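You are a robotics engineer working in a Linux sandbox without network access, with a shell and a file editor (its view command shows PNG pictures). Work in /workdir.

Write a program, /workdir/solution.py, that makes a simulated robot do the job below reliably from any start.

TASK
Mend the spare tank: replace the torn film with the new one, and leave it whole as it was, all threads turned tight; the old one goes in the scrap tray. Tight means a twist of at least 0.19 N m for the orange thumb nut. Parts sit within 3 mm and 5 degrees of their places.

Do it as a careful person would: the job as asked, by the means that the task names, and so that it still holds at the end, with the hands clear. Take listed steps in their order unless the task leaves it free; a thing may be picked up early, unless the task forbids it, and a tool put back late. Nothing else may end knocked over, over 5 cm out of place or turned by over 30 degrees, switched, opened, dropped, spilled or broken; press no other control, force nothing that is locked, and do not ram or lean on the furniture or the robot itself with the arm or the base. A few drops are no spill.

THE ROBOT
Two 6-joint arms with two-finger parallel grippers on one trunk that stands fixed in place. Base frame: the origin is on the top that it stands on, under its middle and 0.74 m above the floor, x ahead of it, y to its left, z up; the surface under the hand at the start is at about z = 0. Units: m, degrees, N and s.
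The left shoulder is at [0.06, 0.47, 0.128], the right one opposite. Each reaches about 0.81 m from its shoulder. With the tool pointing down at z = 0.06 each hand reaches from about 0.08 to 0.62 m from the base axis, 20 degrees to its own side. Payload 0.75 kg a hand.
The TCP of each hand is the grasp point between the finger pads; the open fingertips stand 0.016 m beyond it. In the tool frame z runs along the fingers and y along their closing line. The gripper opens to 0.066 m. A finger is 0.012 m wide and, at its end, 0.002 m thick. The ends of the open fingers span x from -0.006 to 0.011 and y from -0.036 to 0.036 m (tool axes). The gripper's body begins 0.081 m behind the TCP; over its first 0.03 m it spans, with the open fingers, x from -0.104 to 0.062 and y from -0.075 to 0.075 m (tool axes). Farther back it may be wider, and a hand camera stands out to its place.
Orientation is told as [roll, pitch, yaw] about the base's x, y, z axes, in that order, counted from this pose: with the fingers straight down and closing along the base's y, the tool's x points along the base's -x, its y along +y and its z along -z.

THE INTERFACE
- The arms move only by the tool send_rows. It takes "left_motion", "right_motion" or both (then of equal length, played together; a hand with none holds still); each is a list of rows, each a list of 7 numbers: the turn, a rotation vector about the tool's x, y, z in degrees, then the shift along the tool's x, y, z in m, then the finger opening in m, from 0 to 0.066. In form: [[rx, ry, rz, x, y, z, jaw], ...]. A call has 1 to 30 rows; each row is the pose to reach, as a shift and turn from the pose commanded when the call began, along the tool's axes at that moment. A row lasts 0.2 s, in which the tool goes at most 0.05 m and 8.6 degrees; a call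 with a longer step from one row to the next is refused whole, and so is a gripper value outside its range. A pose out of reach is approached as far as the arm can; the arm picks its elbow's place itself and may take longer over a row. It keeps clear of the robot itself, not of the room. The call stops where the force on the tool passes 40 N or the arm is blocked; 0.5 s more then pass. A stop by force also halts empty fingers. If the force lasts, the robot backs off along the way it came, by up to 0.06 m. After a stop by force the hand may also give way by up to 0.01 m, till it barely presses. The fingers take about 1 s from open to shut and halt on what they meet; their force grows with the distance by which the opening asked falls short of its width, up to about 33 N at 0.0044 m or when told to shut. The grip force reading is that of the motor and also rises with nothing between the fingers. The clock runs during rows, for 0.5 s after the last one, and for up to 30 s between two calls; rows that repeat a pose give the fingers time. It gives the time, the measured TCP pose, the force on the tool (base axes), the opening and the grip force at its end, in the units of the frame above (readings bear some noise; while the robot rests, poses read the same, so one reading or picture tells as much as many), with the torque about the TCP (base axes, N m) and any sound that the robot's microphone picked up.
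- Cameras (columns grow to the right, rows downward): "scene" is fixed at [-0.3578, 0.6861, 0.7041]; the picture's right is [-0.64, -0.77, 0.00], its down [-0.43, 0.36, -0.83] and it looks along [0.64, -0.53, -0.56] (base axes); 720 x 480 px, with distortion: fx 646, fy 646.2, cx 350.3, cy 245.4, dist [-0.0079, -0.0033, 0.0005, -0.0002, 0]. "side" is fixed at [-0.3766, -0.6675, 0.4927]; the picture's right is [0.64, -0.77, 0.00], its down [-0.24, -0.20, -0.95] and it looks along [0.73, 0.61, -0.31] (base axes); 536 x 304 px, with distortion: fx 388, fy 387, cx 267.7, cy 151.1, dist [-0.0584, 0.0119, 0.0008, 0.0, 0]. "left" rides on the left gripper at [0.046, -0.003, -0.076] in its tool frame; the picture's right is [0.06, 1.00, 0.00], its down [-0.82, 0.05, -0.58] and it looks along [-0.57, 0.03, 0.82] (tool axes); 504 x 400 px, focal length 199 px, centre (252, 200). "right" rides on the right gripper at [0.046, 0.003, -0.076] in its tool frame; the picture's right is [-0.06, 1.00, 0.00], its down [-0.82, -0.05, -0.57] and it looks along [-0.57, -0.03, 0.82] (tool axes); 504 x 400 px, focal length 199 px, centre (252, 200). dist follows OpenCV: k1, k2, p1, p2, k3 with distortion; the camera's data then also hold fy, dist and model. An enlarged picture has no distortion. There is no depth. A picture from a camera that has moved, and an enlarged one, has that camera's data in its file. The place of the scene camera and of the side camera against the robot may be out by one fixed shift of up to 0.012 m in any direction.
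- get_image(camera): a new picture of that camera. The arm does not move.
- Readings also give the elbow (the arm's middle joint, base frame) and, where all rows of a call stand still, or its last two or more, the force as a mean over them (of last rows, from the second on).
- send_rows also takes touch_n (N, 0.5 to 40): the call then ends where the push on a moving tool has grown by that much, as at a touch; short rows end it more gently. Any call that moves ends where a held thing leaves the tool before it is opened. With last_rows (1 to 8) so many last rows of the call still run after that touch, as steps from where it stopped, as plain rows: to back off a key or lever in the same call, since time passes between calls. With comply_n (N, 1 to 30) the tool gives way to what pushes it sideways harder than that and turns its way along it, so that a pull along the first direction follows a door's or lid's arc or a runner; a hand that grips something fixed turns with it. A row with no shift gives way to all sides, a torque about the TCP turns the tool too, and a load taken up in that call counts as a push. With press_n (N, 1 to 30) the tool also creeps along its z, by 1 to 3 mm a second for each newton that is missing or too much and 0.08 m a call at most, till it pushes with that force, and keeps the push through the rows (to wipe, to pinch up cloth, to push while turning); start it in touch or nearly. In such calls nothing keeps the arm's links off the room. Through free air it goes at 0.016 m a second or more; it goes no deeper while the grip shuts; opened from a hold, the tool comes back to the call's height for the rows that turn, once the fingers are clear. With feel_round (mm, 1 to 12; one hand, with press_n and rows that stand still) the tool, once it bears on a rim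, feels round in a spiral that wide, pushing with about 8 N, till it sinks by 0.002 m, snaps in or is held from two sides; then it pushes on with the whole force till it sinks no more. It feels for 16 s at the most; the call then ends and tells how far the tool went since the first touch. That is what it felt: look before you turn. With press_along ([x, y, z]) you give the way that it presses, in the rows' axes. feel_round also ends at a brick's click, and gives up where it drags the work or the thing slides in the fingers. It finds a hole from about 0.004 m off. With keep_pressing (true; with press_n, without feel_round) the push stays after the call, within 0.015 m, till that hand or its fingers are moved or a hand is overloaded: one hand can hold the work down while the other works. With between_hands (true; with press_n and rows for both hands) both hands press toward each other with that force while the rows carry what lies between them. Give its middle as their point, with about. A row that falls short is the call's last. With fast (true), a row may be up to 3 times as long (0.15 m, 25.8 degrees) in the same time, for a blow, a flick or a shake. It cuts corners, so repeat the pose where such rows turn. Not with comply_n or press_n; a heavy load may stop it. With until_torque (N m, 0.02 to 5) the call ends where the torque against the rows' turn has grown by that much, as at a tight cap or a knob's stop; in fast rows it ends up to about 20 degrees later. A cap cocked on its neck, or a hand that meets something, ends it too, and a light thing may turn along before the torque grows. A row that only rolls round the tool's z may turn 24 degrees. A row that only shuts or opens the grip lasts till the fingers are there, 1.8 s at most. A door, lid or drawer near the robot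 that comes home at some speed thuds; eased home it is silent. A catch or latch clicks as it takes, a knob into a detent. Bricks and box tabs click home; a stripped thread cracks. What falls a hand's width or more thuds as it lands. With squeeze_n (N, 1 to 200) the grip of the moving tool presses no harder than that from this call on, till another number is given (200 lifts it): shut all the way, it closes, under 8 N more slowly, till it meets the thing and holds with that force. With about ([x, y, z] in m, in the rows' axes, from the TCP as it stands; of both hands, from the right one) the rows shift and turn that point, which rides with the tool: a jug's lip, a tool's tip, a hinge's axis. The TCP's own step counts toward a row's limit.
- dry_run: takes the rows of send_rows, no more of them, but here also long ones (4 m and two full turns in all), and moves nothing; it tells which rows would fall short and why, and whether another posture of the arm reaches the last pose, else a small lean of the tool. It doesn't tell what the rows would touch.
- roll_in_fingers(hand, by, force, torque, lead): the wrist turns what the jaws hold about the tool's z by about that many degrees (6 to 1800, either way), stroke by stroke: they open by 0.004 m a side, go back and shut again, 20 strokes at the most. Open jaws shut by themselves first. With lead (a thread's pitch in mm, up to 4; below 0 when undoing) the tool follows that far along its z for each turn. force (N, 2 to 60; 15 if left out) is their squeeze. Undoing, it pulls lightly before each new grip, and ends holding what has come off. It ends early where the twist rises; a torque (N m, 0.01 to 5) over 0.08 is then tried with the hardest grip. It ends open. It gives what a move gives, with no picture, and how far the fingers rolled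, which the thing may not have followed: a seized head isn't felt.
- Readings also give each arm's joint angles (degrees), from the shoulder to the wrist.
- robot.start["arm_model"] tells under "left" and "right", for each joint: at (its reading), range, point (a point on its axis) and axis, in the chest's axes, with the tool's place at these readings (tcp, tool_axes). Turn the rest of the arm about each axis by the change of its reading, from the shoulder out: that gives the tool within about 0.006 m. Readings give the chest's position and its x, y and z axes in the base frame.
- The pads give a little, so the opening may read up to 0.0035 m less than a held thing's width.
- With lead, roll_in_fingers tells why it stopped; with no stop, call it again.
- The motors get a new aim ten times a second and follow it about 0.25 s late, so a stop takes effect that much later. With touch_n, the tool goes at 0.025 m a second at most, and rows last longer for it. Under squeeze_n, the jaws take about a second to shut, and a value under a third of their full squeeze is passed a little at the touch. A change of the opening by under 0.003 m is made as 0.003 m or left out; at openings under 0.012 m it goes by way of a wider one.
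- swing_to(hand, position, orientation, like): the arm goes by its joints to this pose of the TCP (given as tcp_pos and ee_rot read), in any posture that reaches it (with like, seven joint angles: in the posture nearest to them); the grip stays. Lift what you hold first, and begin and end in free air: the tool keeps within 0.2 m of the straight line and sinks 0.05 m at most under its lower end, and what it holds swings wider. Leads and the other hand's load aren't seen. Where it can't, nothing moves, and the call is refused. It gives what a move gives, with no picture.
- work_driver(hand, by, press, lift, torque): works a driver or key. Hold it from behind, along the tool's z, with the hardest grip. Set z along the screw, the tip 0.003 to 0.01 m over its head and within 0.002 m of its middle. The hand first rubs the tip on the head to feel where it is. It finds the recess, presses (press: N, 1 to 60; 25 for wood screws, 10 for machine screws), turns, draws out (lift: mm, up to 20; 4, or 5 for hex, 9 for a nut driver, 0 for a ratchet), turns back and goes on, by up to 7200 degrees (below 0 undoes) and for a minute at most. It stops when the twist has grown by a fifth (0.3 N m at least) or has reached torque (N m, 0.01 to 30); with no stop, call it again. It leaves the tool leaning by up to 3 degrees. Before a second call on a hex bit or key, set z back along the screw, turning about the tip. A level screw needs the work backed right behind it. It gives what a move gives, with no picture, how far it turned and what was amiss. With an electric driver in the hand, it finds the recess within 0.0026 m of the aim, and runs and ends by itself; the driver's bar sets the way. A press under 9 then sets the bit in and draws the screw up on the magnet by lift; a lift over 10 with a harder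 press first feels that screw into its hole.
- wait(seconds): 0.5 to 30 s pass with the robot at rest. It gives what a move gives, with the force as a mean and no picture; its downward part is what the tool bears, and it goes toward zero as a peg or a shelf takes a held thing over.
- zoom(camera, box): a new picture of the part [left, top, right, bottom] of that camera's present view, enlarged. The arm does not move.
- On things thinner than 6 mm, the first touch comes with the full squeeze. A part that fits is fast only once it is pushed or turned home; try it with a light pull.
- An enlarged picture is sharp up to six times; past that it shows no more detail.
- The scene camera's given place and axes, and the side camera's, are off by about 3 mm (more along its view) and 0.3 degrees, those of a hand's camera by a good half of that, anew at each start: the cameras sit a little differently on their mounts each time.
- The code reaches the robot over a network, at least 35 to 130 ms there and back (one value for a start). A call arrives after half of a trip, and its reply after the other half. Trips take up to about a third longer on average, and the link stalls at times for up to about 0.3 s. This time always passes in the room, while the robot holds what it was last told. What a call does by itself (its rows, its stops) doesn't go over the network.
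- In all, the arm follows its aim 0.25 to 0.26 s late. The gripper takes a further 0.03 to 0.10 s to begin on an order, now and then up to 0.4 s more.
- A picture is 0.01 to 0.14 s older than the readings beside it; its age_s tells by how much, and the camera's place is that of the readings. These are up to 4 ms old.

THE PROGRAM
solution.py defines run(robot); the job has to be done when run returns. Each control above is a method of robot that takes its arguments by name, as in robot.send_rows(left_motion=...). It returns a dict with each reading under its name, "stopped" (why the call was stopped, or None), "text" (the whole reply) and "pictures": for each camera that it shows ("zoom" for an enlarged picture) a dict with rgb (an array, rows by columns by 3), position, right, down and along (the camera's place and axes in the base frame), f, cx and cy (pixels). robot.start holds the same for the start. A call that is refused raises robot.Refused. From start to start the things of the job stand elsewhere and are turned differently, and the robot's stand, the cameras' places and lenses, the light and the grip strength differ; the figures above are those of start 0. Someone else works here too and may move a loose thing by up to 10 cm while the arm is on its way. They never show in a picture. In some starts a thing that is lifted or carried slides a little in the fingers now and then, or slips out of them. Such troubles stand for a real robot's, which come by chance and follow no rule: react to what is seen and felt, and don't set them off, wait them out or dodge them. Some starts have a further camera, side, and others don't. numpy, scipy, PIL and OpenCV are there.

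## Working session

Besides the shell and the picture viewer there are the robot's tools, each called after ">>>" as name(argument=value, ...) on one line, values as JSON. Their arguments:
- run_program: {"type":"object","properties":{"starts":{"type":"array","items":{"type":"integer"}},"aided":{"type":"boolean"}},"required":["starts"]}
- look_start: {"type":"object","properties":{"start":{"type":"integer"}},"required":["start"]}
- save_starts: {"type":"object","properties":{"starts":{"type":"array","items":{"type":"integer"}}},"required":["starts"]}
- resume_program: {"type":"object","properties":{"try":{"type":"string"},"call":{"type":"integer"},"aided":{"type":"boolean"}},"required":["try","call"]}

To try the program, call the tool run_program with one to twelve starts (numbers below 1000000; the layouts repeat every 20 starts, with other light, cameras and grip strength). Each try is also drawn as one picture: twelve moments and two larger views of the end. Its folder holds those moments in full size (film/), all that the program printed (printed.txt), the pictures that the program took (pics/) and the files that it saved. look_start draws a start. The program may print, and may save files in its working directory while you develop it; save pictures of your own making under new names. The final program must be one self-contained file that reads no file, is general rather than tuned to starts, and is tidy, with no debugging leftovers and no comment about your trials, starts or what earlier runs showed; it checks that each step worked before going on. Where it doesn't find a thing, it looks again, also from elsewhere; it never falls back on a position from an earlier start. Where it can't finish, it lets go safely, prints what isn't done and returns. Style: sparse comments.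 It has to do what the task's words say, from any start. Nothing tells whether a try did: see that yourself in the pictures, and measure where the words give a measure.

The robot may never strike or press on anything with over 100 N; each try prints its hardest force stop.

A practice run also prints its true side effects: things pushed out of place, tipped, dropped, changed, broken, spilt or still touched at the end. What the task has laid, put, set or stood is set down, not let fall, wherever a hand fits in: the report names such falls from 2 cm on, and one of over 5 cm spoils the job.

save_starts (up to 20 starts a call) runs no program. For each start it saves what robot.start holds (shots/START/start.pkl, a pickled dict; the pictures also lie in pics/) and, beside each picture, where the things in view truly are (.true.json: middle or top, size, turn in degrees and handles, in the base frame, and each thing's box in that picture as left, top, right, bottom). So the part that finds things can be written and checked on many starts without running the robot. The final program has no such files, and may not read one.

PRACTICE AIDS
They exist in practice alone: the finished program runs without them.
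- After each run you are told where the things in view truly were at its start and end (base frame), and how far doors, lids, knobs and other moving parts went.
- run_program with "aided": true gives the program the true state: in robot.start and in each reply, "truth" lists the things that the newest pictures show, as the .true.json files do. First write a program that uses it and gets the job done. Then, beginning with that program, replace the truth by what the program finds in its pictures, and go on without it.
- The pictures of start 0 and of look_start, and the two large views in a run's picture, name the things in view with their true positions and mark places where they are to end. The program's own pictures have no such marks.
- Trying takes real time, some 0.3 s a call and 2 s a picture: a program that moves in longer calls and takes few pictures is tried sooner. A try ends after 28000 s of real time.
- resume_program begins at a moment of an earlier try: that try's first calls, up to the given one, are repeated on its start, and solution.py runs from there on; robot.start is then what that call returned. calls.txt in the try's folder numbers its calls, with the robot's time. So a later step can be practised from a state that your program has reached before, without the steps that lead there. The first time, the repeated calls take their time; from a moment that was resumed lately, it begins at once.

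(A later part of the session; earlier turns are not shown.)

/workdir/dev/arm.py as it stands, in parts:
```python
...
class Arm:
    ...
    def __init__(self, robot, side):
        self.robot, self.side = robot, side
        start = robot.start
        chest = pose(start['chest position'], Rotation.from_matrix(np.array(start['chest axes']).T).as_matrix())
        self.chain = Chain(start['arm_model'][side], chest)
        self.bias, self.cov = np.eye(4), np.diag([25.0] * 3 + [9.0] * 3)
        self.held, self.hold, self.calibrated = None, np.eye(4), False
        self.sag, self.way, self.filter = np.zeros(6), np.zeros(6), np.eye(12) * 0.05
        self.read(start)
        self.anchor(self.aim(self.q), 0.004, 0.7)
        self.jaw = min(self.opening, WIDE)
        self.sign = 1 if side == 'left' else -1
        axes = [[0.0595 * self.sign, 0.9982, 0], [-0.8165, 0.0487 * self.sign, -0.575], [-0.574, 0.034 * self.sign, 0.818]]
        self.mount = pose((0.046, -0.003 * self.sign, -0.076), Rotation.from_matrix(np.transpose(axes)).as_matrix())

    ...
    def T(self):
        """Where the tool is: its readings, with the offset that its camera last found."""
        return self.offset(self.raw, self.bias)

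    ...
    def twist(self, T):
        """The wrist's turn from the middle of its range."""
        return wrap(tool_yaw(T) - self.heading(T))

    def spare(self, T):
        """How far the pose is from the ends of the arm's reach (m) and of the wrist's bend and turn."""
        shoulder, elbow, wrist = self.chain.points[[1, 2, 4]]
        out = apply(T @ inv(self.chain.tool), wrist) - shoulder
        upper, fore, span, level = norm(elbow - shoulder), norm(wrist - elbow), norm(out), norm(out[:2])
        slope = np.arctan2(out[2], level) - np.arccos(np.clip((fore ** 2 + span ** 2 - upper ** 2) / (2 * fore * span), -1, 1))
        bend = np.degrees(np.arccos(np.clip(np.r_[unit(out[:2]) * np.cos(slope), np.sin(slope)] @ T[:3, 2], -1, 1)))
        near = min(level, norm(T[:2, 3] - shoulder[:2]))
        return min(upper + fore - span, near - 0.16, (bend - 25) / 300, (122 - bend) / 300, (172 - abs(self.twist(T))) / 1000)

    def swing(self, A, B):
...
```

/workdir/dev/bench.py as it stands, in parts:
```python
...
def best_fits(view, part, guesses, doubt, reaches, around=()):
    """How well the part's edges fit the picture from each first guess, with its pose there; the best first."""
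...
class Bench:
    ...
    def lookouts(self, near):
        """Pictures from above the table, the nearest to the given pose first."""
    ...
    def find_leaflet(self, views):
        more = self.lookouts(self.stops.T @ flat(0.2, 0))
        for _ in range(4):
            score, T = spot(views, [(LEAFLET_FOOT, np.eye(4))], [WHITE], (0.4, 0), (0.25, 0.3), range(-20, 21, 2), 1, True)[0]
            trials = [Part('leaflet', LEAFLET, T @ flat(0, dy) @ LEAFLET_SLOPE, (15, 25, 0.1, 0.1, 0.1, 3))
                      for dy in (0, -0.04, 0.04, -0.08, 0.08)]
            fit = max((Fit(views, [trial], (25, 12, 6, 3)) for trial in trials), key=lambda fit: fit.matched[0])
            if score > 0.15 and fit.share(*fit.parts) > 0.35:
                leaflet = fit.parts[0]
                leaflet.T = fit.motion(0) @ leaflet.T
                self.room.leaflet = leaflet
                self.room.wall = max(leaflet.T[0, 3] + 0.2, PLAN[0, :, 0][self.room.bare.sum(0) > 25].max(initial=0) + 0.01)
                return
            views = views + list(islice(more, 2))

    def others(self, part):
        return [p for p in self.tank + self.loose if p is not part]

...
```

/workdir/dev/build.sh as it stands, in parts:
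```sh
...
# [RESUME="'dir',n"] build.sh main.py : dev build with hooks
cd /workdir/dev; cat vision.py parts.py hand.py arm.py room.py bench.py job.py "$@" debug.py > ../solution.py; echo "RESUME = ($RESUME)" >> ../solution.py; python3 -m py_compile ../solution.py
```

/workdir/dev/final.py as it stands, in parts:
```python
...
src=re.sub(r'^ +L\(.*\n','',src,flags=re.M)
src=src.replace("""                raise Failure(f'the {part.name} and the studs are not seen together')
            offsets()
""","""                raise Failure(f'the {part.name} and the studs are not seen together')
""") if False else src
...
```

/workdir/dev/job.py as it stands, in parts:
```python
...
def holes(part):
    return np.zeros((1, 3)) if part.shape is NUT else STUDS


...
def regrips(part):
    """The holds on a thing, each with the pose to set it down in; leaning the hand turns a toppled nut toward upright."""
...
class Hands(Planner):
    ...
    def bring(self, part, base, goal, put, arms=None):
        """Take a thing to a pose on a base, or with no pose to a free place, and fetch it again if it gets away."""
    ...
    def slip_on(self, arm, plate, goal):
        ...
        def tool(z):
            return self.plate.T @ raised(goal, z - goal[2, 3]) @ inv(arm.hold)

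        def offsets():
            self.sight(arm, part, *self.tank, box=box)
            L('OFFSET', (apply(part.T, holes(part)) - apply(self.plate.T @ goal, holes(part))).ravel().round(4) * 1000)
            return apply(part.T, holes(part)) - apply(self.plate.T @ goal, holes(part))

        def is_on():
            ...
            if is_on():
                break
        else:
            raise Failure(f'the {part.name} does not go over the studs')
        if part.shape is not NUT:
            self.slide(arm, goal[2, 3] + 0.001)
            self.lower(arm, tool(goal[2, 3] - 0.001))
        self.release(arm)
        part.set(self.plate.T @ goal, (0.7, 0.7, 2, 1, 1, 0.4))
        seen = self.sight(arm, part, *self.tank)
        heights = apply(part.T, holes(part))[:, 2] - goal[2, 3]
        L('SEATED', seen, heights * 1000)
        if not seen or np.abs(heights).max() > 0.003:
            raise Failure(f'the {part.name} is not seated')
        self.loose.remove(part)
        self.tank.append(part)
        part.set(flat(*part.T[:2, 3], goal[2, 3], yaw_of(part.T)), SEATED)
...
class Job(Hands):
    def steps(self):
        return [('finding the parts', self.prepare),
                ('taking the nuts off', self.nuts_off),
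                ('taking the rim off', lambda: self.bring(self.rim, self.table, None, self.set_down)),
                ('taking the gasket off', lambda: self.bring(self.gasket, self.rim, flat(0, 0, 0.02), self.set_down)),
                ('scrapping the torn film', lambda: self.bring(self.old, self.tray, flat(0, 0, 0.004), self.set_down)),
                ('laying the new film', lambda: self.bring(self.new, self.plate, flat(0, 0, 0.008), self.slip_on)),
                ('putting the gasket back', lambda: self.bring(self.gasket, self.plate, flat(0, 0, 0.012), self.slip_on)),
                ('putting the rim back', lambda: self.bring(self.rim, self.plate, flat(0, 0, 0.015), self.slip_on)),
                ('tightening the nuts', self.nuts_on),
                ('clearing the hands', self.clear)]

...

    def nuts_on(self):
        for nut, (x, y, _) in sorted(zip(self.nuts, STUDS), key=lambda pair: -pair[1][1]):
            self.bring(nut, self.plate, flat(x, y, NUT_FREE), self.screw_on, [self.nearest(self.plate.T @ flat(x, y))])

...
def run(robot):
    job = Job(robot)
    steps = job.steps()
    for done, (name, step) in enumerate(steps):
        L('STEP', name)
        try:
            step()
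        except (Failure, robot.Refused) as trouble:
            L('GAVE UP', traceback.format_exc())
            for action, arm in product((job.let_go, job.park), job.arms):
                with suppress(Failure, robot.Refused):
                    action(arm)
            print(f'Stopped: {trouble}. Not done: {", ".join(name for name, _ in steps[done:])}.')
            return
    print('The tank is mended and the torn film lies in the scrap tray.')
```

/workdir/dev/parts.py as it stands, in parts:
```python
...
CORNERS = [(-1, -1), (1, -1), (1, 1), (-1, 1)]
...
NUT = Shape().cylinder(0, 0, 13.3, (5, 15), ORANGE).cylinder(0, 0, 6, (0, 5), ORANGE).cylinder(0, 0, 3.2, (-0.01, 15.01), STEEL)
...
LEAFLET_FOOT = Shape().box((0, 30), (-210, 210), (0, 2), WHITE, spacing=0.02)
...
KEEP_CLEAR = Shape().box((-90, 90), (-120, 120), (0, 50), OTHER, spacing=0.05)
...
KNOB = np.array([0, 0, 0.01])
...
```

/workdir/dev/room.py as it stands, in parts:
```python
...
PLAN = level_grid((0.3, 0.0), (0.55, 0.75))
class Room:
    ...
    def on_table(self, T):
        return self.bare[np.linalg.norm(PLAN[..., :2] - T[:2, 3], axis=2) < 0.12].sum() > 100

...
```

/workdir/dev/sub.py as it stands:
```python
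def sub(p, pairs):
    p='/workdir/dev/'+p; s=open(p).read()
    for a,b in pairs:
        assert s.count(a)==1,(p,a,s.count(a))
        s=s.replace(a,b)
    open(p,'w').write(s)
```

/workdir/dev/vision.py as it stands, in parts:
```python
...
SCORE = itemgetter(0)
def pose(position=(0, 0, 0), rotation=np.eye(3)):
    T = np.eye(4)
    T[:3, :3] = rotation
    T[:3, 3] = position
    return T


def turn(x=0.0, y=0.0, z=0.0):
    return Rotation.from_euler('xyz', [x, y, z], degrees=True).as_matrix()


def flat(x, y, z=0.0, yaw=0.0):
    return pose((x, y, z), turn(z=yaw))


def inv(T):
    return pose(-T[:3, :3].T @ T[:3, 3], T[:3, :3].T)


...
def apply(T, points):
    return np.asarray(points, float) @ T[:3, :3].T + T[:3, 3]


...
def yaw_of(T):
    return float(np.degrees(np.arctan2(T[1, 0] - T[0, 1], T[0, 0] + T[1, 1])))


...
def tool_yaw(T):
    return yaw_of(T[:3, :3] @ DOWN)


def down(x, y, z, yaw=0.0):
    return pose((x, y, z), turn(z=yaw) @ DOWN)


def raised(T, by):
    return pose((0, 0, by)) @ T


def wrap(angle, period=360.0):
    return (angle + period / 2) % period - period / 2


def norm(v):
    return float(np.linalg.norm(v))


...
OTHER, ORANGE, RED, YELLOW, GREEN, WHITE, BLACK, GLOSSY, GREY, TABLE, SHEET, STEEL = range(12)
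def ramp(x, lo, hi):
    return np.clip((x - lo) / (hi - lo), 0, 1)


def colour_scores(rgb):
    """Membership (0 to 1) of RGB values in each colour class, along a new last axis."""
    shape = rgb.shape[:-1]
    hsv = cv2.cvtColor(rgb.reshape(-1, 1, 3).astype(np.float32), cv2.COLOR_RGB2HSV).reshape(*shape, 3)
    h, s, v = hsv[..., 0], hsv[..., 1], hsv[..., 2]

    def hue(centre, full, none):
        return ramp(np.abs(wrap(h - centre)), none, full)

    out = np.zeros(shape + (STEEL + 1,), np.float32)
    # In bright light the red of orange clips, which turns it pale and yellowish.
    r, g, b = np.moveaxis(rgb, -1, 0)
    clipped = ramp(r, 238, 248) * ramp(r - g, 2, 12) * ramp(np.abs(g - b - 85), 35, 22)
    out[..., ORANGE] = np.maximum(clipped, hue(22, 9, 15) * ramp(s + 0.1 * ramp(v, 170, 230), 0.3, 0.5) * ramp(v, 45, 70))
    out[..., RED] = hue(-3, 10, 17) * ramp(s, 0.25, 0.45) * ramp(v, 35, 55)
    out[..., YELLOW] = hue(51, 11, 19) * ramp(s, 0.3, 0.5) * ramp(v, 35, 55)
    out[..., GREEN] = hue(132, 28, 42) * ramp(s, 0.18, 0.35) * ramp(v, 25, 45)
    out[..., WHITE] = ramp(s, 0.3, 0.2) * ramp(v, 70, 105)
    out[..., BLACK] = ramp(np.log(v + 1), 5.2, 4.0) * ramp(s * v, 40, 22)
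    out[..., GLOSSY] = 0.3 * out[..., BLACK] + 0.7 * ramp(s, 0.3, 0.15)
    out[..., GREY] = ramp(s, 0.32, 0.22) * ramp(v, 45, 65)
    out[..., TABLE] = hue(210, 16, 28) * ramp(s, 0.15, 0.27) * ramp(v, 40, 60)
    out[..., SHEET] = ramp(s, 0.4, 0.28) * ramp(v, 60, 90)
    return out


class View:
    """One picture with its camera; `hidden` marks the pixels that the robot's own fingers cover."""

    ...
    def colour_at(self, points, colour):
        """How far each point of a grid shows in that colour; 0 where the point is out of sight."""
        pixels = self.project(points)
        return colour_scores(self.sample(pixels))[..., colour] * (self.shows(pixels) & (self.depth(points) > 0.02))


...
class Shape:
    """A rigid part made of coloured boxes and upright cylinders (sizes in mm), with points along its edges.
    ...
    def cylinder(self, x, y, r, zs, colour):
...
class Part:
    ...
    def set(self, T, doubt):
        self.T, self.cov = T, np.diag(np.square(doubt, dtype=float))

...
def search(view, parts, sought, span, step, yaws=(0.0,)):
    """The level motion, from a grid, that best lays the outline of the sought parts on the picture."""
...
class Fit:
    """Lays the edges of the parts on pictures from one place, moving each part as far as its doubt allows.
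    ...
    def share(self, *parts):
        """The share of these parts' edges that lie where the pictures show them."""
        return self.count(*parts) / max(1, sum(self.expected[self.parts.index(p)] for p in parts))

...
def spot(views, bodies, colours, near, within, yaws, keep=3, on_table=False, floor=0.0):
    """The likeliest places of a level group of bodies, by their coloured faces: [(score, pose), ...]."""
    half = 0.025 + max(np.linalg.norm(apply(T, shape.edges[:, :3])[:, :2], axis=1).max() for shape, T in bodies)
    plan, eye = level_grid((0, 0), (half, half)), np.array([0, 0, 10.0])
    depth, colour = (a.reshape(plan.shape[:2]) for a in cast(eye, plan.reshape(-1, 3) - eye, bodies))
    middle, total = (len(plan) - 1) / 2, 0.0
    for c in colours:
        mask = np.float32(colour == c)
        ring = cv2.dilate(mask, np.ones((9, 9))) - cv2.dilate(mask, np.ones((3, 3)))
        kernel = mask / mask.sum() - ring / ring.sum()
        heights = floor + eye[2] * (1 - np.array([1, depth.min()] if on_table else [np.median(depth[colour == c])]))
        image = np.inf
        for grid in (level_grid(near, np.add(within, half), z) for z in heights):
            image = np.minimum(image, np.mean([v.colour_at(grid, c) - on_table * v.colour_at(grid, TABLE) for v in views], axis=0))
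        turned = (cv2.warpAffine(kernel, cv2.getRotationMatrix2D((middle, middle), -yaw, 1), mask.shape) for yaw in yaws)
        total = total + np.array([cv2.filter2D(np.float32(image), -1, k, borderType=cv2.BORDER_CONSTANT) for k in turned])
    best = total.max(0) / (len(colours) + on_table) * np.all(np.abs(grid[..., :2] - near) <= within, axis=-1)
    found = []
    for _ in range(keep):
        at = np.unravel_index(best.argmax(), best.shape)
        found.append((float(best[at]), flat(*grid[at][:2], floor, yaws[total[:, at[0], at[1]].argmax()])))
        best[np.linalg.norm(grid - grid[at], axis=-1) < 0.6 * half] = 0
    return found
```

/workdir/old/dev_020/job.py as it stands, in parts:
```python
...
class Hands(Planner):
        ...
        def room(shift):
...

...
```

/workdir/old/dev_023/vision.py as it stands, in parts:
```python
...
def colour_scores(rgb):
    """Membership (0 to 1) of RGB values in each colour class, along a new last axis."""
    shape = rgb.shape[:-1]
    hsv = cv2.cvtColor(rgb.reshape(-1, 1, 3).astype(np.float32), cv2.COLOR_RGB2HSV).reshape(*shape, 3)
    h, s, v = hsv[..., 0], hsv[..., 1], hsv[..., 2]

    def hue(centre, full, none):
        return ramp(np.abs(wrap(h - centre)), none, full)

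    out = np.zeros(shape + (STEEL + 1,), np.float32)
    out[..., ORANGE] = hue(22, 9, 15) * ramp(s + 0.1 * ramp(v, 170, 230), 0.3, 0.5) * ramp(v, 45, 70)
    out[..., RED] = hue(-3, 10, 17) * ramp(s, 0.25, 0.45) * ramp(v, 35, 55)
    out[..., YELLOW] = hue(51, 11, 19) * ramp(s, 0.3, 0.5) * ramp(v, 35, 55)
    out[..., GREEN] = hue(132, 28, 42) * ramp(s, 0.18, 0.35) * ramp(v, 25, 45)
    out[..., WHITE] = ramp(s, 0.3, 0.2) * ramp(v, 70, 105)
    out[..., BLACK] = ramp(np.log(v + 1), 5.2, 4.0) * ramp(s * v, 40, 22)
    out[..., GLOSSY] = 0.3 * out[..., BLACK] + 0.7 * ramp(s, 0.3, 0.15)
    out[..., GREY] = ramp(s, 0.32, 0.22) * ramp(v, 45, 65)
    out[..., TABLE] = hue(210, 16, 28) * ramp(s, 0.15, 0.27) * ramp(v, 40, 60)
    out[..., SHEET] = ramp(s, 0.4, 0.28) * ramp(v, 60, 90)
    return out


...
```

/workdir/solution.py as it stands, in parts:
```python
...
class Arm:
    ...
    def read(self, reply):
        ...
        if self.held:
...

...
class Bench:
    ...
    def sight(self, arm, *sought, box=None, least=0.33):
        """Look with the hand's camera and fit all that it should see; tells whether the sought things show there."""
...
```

```bash
cd /workdir; grep -l REFUSED runs/01[5-9]*/log.txt runs/02*/log.txt; grep -h "Error" runs/01[5-9]*/log.txt runs/02*/log.txt | sort | uniq -c | head; cat > /tmp/e.py <<'E'
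exec(open('/workdir/dev/sub.py').read())
sub('job.py',[("""            return self.plate.T @ raised(goal, z - goal[2, 3]) @ inv(arm.hold)
""","""            return plate.T @ raised(goal, z - goal[2, 3]) @ inv(arm.hold)
"""),
("""            return apply(part.T, holes(part)) - apply(self.plate.T @ goal, holes(part))
""","""            return apply(part.T, holes(part)) - apply(plate.T @ goal, holes(part))
"""),
("""are not seen together')
            offsets()
""","""are not seen together')
            self.sight(arm, part, *self.tank, box=box)
"""),
("        part.set(self.plate.T @ goal, (0.7","        part.set(plate.T @ goal, (0.7"),
])
sub('vision.py',[("""            image = np.minimum(image, np.mean([v.colour_at(grid, c) - on_table * v.colour_at(grid, TABLE) for v in views], axis=0))
""","""            shown = [v.colour_at(grid, c) - on_table * v.colour_at(grid, TABLE) for v in views]
            image = np.minimum(image, np.mean(shown, axis=0))
""")])
E
python3 /tmp/e.py; python3 dev/final.py; awk 'length>120 {print FILENAME": "FNR": "$0}' solution.py
```

```text
unused []
undefined set()
1715 lines; longest 130 ; over 120: 26 ; over 130: 0
solution.py: 107:     out[..., ORANGE] = np.maximum(clipped, hue(22, 9, 15) * ramp(s + 0.1 * ramp(v, 170, 230), 0.3, 0.5) * ramp(v, 45, 70))
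solution.py: 224:             outside.append(np.c_[np.linalg.norm(points[:, :2] - (x, y), axis=1) - r, z0 - points[:, 2], points[:, 2] - z1])
solution.py: 324:     paled = (inside == ORANGE)[:, None] & (fall[..., 0] - fall[..., 2] > 8) & (profile[:, 2:-8, 0] > profile[:, 2:-8, 2])
solution.py: 468:         turned = (cv2.warpAffine(kernel, cv2.getRotationMatrix2D((middle, middle), -yaw, 1), mask.shape) for yaw in yaws)
solution.py: 469:         total = total + np.array([cv2.filter2D(np.float32(image), -1, k, borderType=cv2.BORDER_CONSTANT) for k in turned])
solution.py: 495: NUT = Shape().cylinder(0, 0, 13.3, (5, 15), ORANGE).cylinder(0, 0, 6, (0, 5), ORANGE).cylinder(0, 0, 3.2, (-0.01, 15.01), STEEL)
solution.py: 517: FILM_GRIP = Grip([down(0, s * 0.093, 0.022, yaw) for s in (-1, 1) for yaw in (0, 180)], 0.028, 0.012, (2, 0.3, 2, 2, 3, 0.7))
solution.py: 522:     RIM: Grip([down(sx * 0.0485, sy * 0.026, 0.021, -90 * sy) for sx, sy in CORNERS], 0.03, 0.015, (2, 0.4, 2, 3, 3, 0.7)),
solution.py: 627:         axes = [[0.0595 * self.sign, 0.9982, 0], [-0.8165, 0.0487 * self.sign, -0.575], [-0.574, 0.034 * self.sign, 0.818]]
solution.py: 668:         slope = np.arctan2(out[2], level) - np.arccos(np.clip((fore ** 2 + span ** 2 - upper ** 2) / (2 * fore * span), -1, 1))
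solution.py: 671:         return min(upper + fore - span, near - 0.16, (bend - 25) / 300, (122 - bend) / 300, (172 - abs(self.twist(T))) / 1000)
solution.py: 761:         """Wrist turns from a pose, anticlockwise as seen from above, each with its opening: [(degrees, opening), ...]."""
solution.py: 834: CAPSULES = [((0.004, 0, 0.09), (-0.18, 0, 0.6), 0.019), ((0, 0, 0), (0, 0, 0.075), 0.036), ((0, 0, 0), (0, 0, 0.025), 0.055),
solution.py: 864:             gaps.append(np.linalg.norm(Q - np.clip(Q @ along / (along @ along), 0, 1)[..., None] * along, axis=-1) - radius)
solution.py: 938:         best = max(best, *best_fits(view, part, [T @ lean for T in guesses for lean in leans], doubt, reaches), key=SCORE)
solution.py: 1084:             fit = Fit(pair[:1], self.tank, (8, 4, 3), camera, {camera: search(pair[0], self.tank, self.tank, 0.04, 0.003)})
solution.py: 1105:             score, T = spot(views, [(LEAFLET_FOOT, np.eye(4))], [WHITE], (0.4, 0), (0.25, 0.3), range(-20, 21, 2), 1, True)[0]
solution.py: 1113:                 self.room.wall = max(leaflet.T[0, 3] + 0.2, PLAN[0, :, 0][self.room.bare.sum(0) > 25].max(initial=0) + 0.01)
solution.py: 1149:             found = [c for view in views for c in self.candidates(view, part, (0.25, 0), (0.4, 0.68)) if self.room.on_table(c[1])]
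solution.py: 1163:         yaws = sorted(yaw_of(T) + np.array([0, 180]), key=lambda yaw: abs(wrap(yaw - tool_yaw(arm.T))), reverse=about_face)
solution.py: 1250:     """The holds on a thing, each with the pose to set it down in; leaning the hand turns a toppled nut toward upright."""
solution.py: 1304:         taken = [(p.shape, p.T) for p in self.others(part)] + [(KEEP_CLEAR, self.stops.T)] + self.blocked + self.reserved
solution.py: 1447:         tops = [down(*apply(nut.T, KNOB)[:2], points[:, 2].max(), yaw) @ pose(rotation=turn(y=lean)) @ pose((0, 0, -0.016))
solution.py: 1459:         shift, hold = pose(min((turn(z=angle) @ (0.035, 0, 0) for angle in range(0, 360, 20)), key=cost)), inv(nut.T) @ top
solution.py: 1471:         ways = [(self.strain(arm, part, part.T @ hold), arm, hold, rest) for arm in self.arms for hold, rest in regrips(part)]
solution.py: 1677:                 ('putting the gasket back', lambda: self.bring(self.gasket, self.plate, flat(0, 0, 0.012), self.slip_on)),
```

```bash
cd /workdir; cat > /tmp/e.py <<'E'
exec(open('/workdir/dev/sub.py').read())
sub('vision.py',[
("""    # In bright light the red of orange clips, which turns it pale and yellowish.
    r, g, b = np.moveaxis(rgb, -1, 0)
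    clipped = ramp(r, 238, 248) * ramp(r - g, 2, 12) * ramp(np.abs(g - b - 85), 35, 22)
    out[..., ORANGE] = np.maximum(clipped, hue(22, 9, 15) * ramp(s + 0.1 * ramp(v, 170, 230), 0.3, 0.5) * ramp(v, 45, 70))
""","""    out[..., ORANGE] = hue(22, 9, 15) * ramp(s + 0.1 * ramp(v, 170, 230), 0.3, 0.5) * ramp(v, 45, 70)
"""),
("""    out[..., SHEET] = ramp(s, 0.4, 0.28) * ramp(v, 60, 90)
""","""    out[..., SHEET] = ramp(s, 0.4, 0.28) * ramp(v, 60, 90)
    # In bright light the red of orange clips, which turns it pale and yellowish.
    r, g, b = np.moveaxis(rgb, -1, 0)
    clipped = ramp(r, 238, 248) * ramp(r - g, 2, 12) * ramp(np.abs(g - b - 85), 35, 22)
    out[..., ORANGE] = np.maximum(out[..., ORANGE], clipped)
"""),
("""            outside.append(np.c_[np.linalg.norm(points[:, :2] - (x, y), axis=1) - r, z0 - points[:, 2], points[:, 2] - z1])
""","""            radial = np.linalg.norm(points[:, :2] - (x, y), axis=1)
            outside.append(np.c_[radial - r, z0 - points[:, 2], points[:, 2] - z1])
"""),
("""    paled = (inside == ORANGE)[:, None] & (fall[..., 0] - fall[..., 2] > 8) & (profile[:, 2:-8, 0] > profile[:, 2:-8, 2])
""","""    warm = profile[:, 2:-8, 0] > profile[:, 2:-8, 2]
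    paled = (inside == ORANGE)[:, None] & (fall[..., 0] - fall[..., 2] > 8) & warm
"""),
("""        turned = (cv2.warpAffine(kernel, cv2.getRotationMatrix2D((middle, middle), -yaw, 1), mask.shape) for yaw in yaws)
        total = total + np.array([cv2.filter2D(np.float32(image), -1, k, borderType=cv2.BORDER_CONSTANT) for k in turned])
""","""        turns = (cv2.getRotationMatrix2D((middle, middle), -yaw, 1) for yaw in yaws)
        total = total + np.array([cv2.filter2D(np.float32(image), -1, cv2.warpAffine(kernel, M, mask.shape),
                                               borderType=cv2.BORDER_CONSTANT) for M in turns])
""")])
sub('parts.py',[
("""NUT = Shape().cylinder(0, 0, 13.3, (5, 15), ORANGE).cylinder(0, 0, 6, (0, 5), ORANGE).cylinder(0, 0, 3.2, (-0.01, 15.01), STEEL)
""","""NUT = Shape().cylinder(0, 0, 13.3, (5, 15), ORANGE).cylinder(0, 0, 6, (0, 5), ORANGE)
NUT.cylinder(0, 0, 3.2, (-0.01, 15.01), STEEL)
"""),
("for yaw in (0, 180)], 0.028, 0.012, (2,","for yaw in (0, 180)],\n                 0.028, 0.012, (2,"),
("for sx, sy in CORNERS], 0.03, 0.015, (2,","for sx, sy in CORNERS],\n              0.03, 0.015, (2,")])
sub('arm.py',[
("""        self.sign = 1 if side == 'left' else -1
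        axes = [[0.0595 * self.sign, 0.9982, 0], [-0.8165, 0.0487 * self.sign, -0.575], [-0.574, 0.034 * self.sign, 0.818]]
        self.mount = pose((0.046, -0.003 * self.sign, -0.076), Rotation""","""        self.sign = sign = 1 if side == 'left' else -1
        axes = [[0.0595 * sign, 0.9982, 0], [-0.8165, 0.0487 * sign, -0.575], [-0.574, 0.034 * sign, 0.818]]
        self.mount = pose((0.046, -0.003 * sign, -0.076), Rotation"""),
("""        slope = np.arctan2(out[2], level) - np.arccos(np.clip((fore ** 2 + span ** 2 - upper ** 2) / (2 * fore * span), -1, 1))
""","""        corner = np.arccos(np.clip((fore ** 2 + span ** 2 - upper ** 2) / (2 * fore * span), -1, 1))
        slope = np.arctan2(out[2], level) - corner
"""),
("""        near = min(level, norm(T[:2, 3] - shoulder[:2]))
        return min(upper + fore - span, near - 0.16, (bend - 25) / 300, (122 - bend) / 300, (172 - abs(self.twist(T))) / 1000)
""","""        near, twist = min(level, norm(T[:2, 3] - shoulder[:2])), abs(self.twist(T))
        return min(upper + fore - span, near - 0.16, (bend - 25) / 300, (122 - bend) / 300, (172 - twist) / 1000)
"""),
("Wrist turns from a pose, anticlockwise as seen from above, each with its opening: [(degrees, opening), ...].","Wrist turns from a pose, anticlockwise as seen from above: [(degrees, opening), ...].")])
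sub('room.py',[
("""CAPSULES = [((0.004, 0, 0.09), (-0.18, 0, 0.6), 0.019), ((0, 0, 0), (0, 0, 0.075), 0.036), ((0, 0, 0), (0, 0, 0.025), 0.055),
""","""CAPSULES = [((0.004, 0, 0.09), (-0.18, 0, 0.6), 0.019),
            ((0, 0, 0), (0, 0, 0.075), 0.036), ((0, 0, 0), (0, 0, 0.025), 0.055),
"""),
("""            gaps.append(np.linalg.norm(Q - np.clip(Q @ along / (along @ along), 0, 1)[..., None] * along, axis=-1) - radius)
""","""            share = np.clip(Q @ along / (along @ along), 0, 1)
            gaps.append(np.linalg.norm(Q - share[..., None] * along, axis=-1) - radius)
""")])
sub('bench.py',[
("""        best = max(best, *best_fits(view, part, [T @ lean for T in guesses for lean in leans], doubt, reaches), key=SCORE)
""","""        leaned = [T @ lean for T in guesses for lean in leans]
        best = max(best, *best_fits(view, part, leaned, doubt, reaches), key=SCORE)
"""),
("""            fit = Fit(pair[:1], self.tank, (8, 4, 3), camera, {camera: search(pair[0], self.tank, self.tank, 0.04, 0.003)})
""","""            first = {camera: search(pair[0], self.tank, self.tank, 0.04, 0.003)}
            fit = Fit(pair[:1], self.tank, (8, 4, 3), camera, first)
"""),
("""        more = self.lookouts(self.stops.T @ flat(0.2, 0))
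""","""        foot, more = [(LEAFLET_FOOT, np.eye(4))], self.lookouts(self.stops.T @ flat(0.2, 0))
"""),
("spot(views, [(LEAFLET_FOOT, np.eye(4))], [WHITE]","spot(views, foot, [WHITE]"),
("""                self.room.wall = max(leaflet.T[0, 3] + 0.2, PLAN[0, :, 0][self.room.bare.sum(0) > 25].max(initial=0) + 0.01)
""","""                table_end = PLAN[0, :, 0][self.room.bare.sum(0) > 25].max(initial=0)
                self.room.wall = max(leaflet.T[0, 3] + 0.2, table_end + 0.01)
"""),
("""(0.25, 0), (0.4, 0.68)) if self.room.on_table(c[1])]""","""(0.25, 0), (0.4, 0.68))
                     if self.room.on_table(c[1])]"""),
("""        yaws = sorted(yaw_of(T) + np.array([0, 180]), key=lambda yaw: abs(wrap(yaw - tool_yaw(arm.T))), reverse=about_face)
""","""        yaws = [yaw_of(T), yaw_of(T) + 180]
        yaws.sort(key=lambda yaw: abs(wrap(yaw - tool_yaw(arm.T))), reverse=about_face)
""")])
sub('job.py',[
("The holds on a thing, each with the pose to set it down in; leaning the hand turns a toppled nut toward upright.","The holds on a thing, each with the pose to set it down in; a leaning hand turns a toppled nut upward."),
("""        taken = [(p.shape, p.T) for p in self.others(part)] + [(KEEP_CLEAR, self.stops.T)] + self.blocked + self.reserved
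""","""        taken = [(p.shape, p.T) for p in self.others(part)]
        taken += [(KEEP_CLEAR, self.stops.T), *self.blocked, *self.reserved]
"""),
("""        tops = [down(*apply(nut.T, KNOB)[:2], points[:, 2].max(), yaw) @ pose(rotation=turn(y=lean)) @ pose((0, 0, -0.016))
""","""        peak = (*apply(nut.T, KNOB)[:2], points[:, 2].max())
        tops = [down(*peak, yaw) @ pose(rotation=turn(y=lean)) @ pose((0, 0, -0.016))
"""),
("""        shift, hold = pose(min((turn(z=angle) @ (0.035, 0, 0) for angle in range(0, 360, 20)), key=cost)), inv(nut.T) @ top
""","""        shift = pose(min((turn(z=angle) @ (0.035, 0, 0) for angle in range(0, 360, 20)), key=cost))
        hold = inv(nut.T) @ top
"""),
("""part.T @ hold), arm, hold, rest) for arm in self.arms for hold, rest in regrips(part)]""","""part.T @ hold), arm, hold, rest)
                for arm in self.arms for hold, rest in regrips(part)]"""),
("""                ('laying the new film', lambda: self.bring(self.new, self.plate, flat(0, 0, 0.008), self.slip_on)),
                ('putting the gasket back', lambda: self.bring(self.gasket, self.plate, flat(0, 0, 0.012), self.slip_on)),
                ('putting the rim back', lambda: self.bring(self.rim, self.plate, flat(0, 0, 0.015), self.slip_on)),
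""","""                ('laying the new film', lambda: self.stack(self.new, 0.008)),
                ('putting the gasket back', lambda: self.stack(self.gasket, 0.012)),
                ('putting the rim back', lambda: self.stack(self.rim, 0.015)),
"""),
("""    def nuts_on(self):
""","""    def stack(self, layer, height):
        self.bring(layer, self.plate, flat(0, 0, height), self.slip_on)

    def nuts_on(self):
"""),
("""        except (Failure, robot.Refused) as trouble:
""","""        except Exception as trouble:
""")])
E
python3 /tmp/e.py; python3 dev/final.py; python3 -c "import solution"; tail -62 solution.py; cp solution.py old/final_a.py; md5sum solution.py
```

```text
unused []
undefined set()
1737 lines; longest 120 ; over 120: 0 ; over 130: 0
            nut.T[2, 3] = max(NUT_HOME, nut.T[2, 3] - max(0, go_back() - 12) / 360e3)
            if snug or stroke % 4 == 3:
                self.gauge(arm, nut)
            if snug and nut.T[2, 3] < NUT_HOME + 0.0015:
                if self.tighten(arm, nut.T @ hold):
                    return self.rise(arm)
                go_back()
        raise Failure('a nut does not get tight')


# ---------------------------------------------------------------- the job


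class Job(Hands):
    def steps(self):
        return [('finding the parts', self.prepare),
                ('taking the nuts off', self.nuts_off),
                ('taking the rim off', lambda: self.bring(self.rim, self.table, None, self.set_down)),
                ('taking the gasket off', lambda: self.bring(self.gasket, self.rim, flat(0, 0, 0.02), self.set_down)),
                ('scrapping the torn film', lambda: self.bring(self.old, self.tray, flat(0, 0, 0.004), self.set_down)),
                ('laying the new film', lambda: self.stack(self.new, 0.008)),
                ('putting the gasket back', lambda: self.stack(self.gasket, 0.012)),
                ('putting the rim back', lambda: self.stack(self.rim, 0.015)),
                ('tightening the nuts', self.nuts_on),
                ('clearing the hands', self.clear)]

    def prepare(self):
        self.survey()
        self.find(self.tray)
        self.find(self.new)

    def nuts_off(self):
        self.reserved.append((GASKET, self.place_for(self.rim, self.arms[:1])))
        for nut in sorted(self.nuts, key=lambda nut: self.nearest(nut.T).sign):
            self.bring(nut, self.table, None, self.set_down, [self.nearest(nut.T)])
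        self.reserved.clear()

    def stack(self, layer, height):
        self.bring(layer, self.plate, flat(0, 0, height), self.slip_on)

    def nuts_on(self):
        for nut, (x, y, _) in sorted(zip(self.nuts, STUDS), key=lambda pair: -pair[1][1]):
            self.bring(nut, self.plate, flat(x, y, NUT_FREE), self.screw_on, [self.nearest(self.plate.T @ flat(x, y))])

    def clear(self):
        for arm in self.arms:
            self.park(arm)


def run(robot):
    job = Job(robot)
    steps = job.steps()
    for done, (name, step) in enumerate(steps):
        try:
            step()
        except Exception as trouble:
            for action, arm in product((job.let_go, job.park), job.arms):
                with suppress(Failure, robot.Refused):
                    action(arm)
            print(f'Stopped: {trouble}. Not done: {", ".join(name for name, _ in steps[done:])}.')
            return
    print('The tank is mended and the torn film lies in the scrap tray.')
30f129ed3d3c6b77ed58a8e49942ab21  solution.py
```

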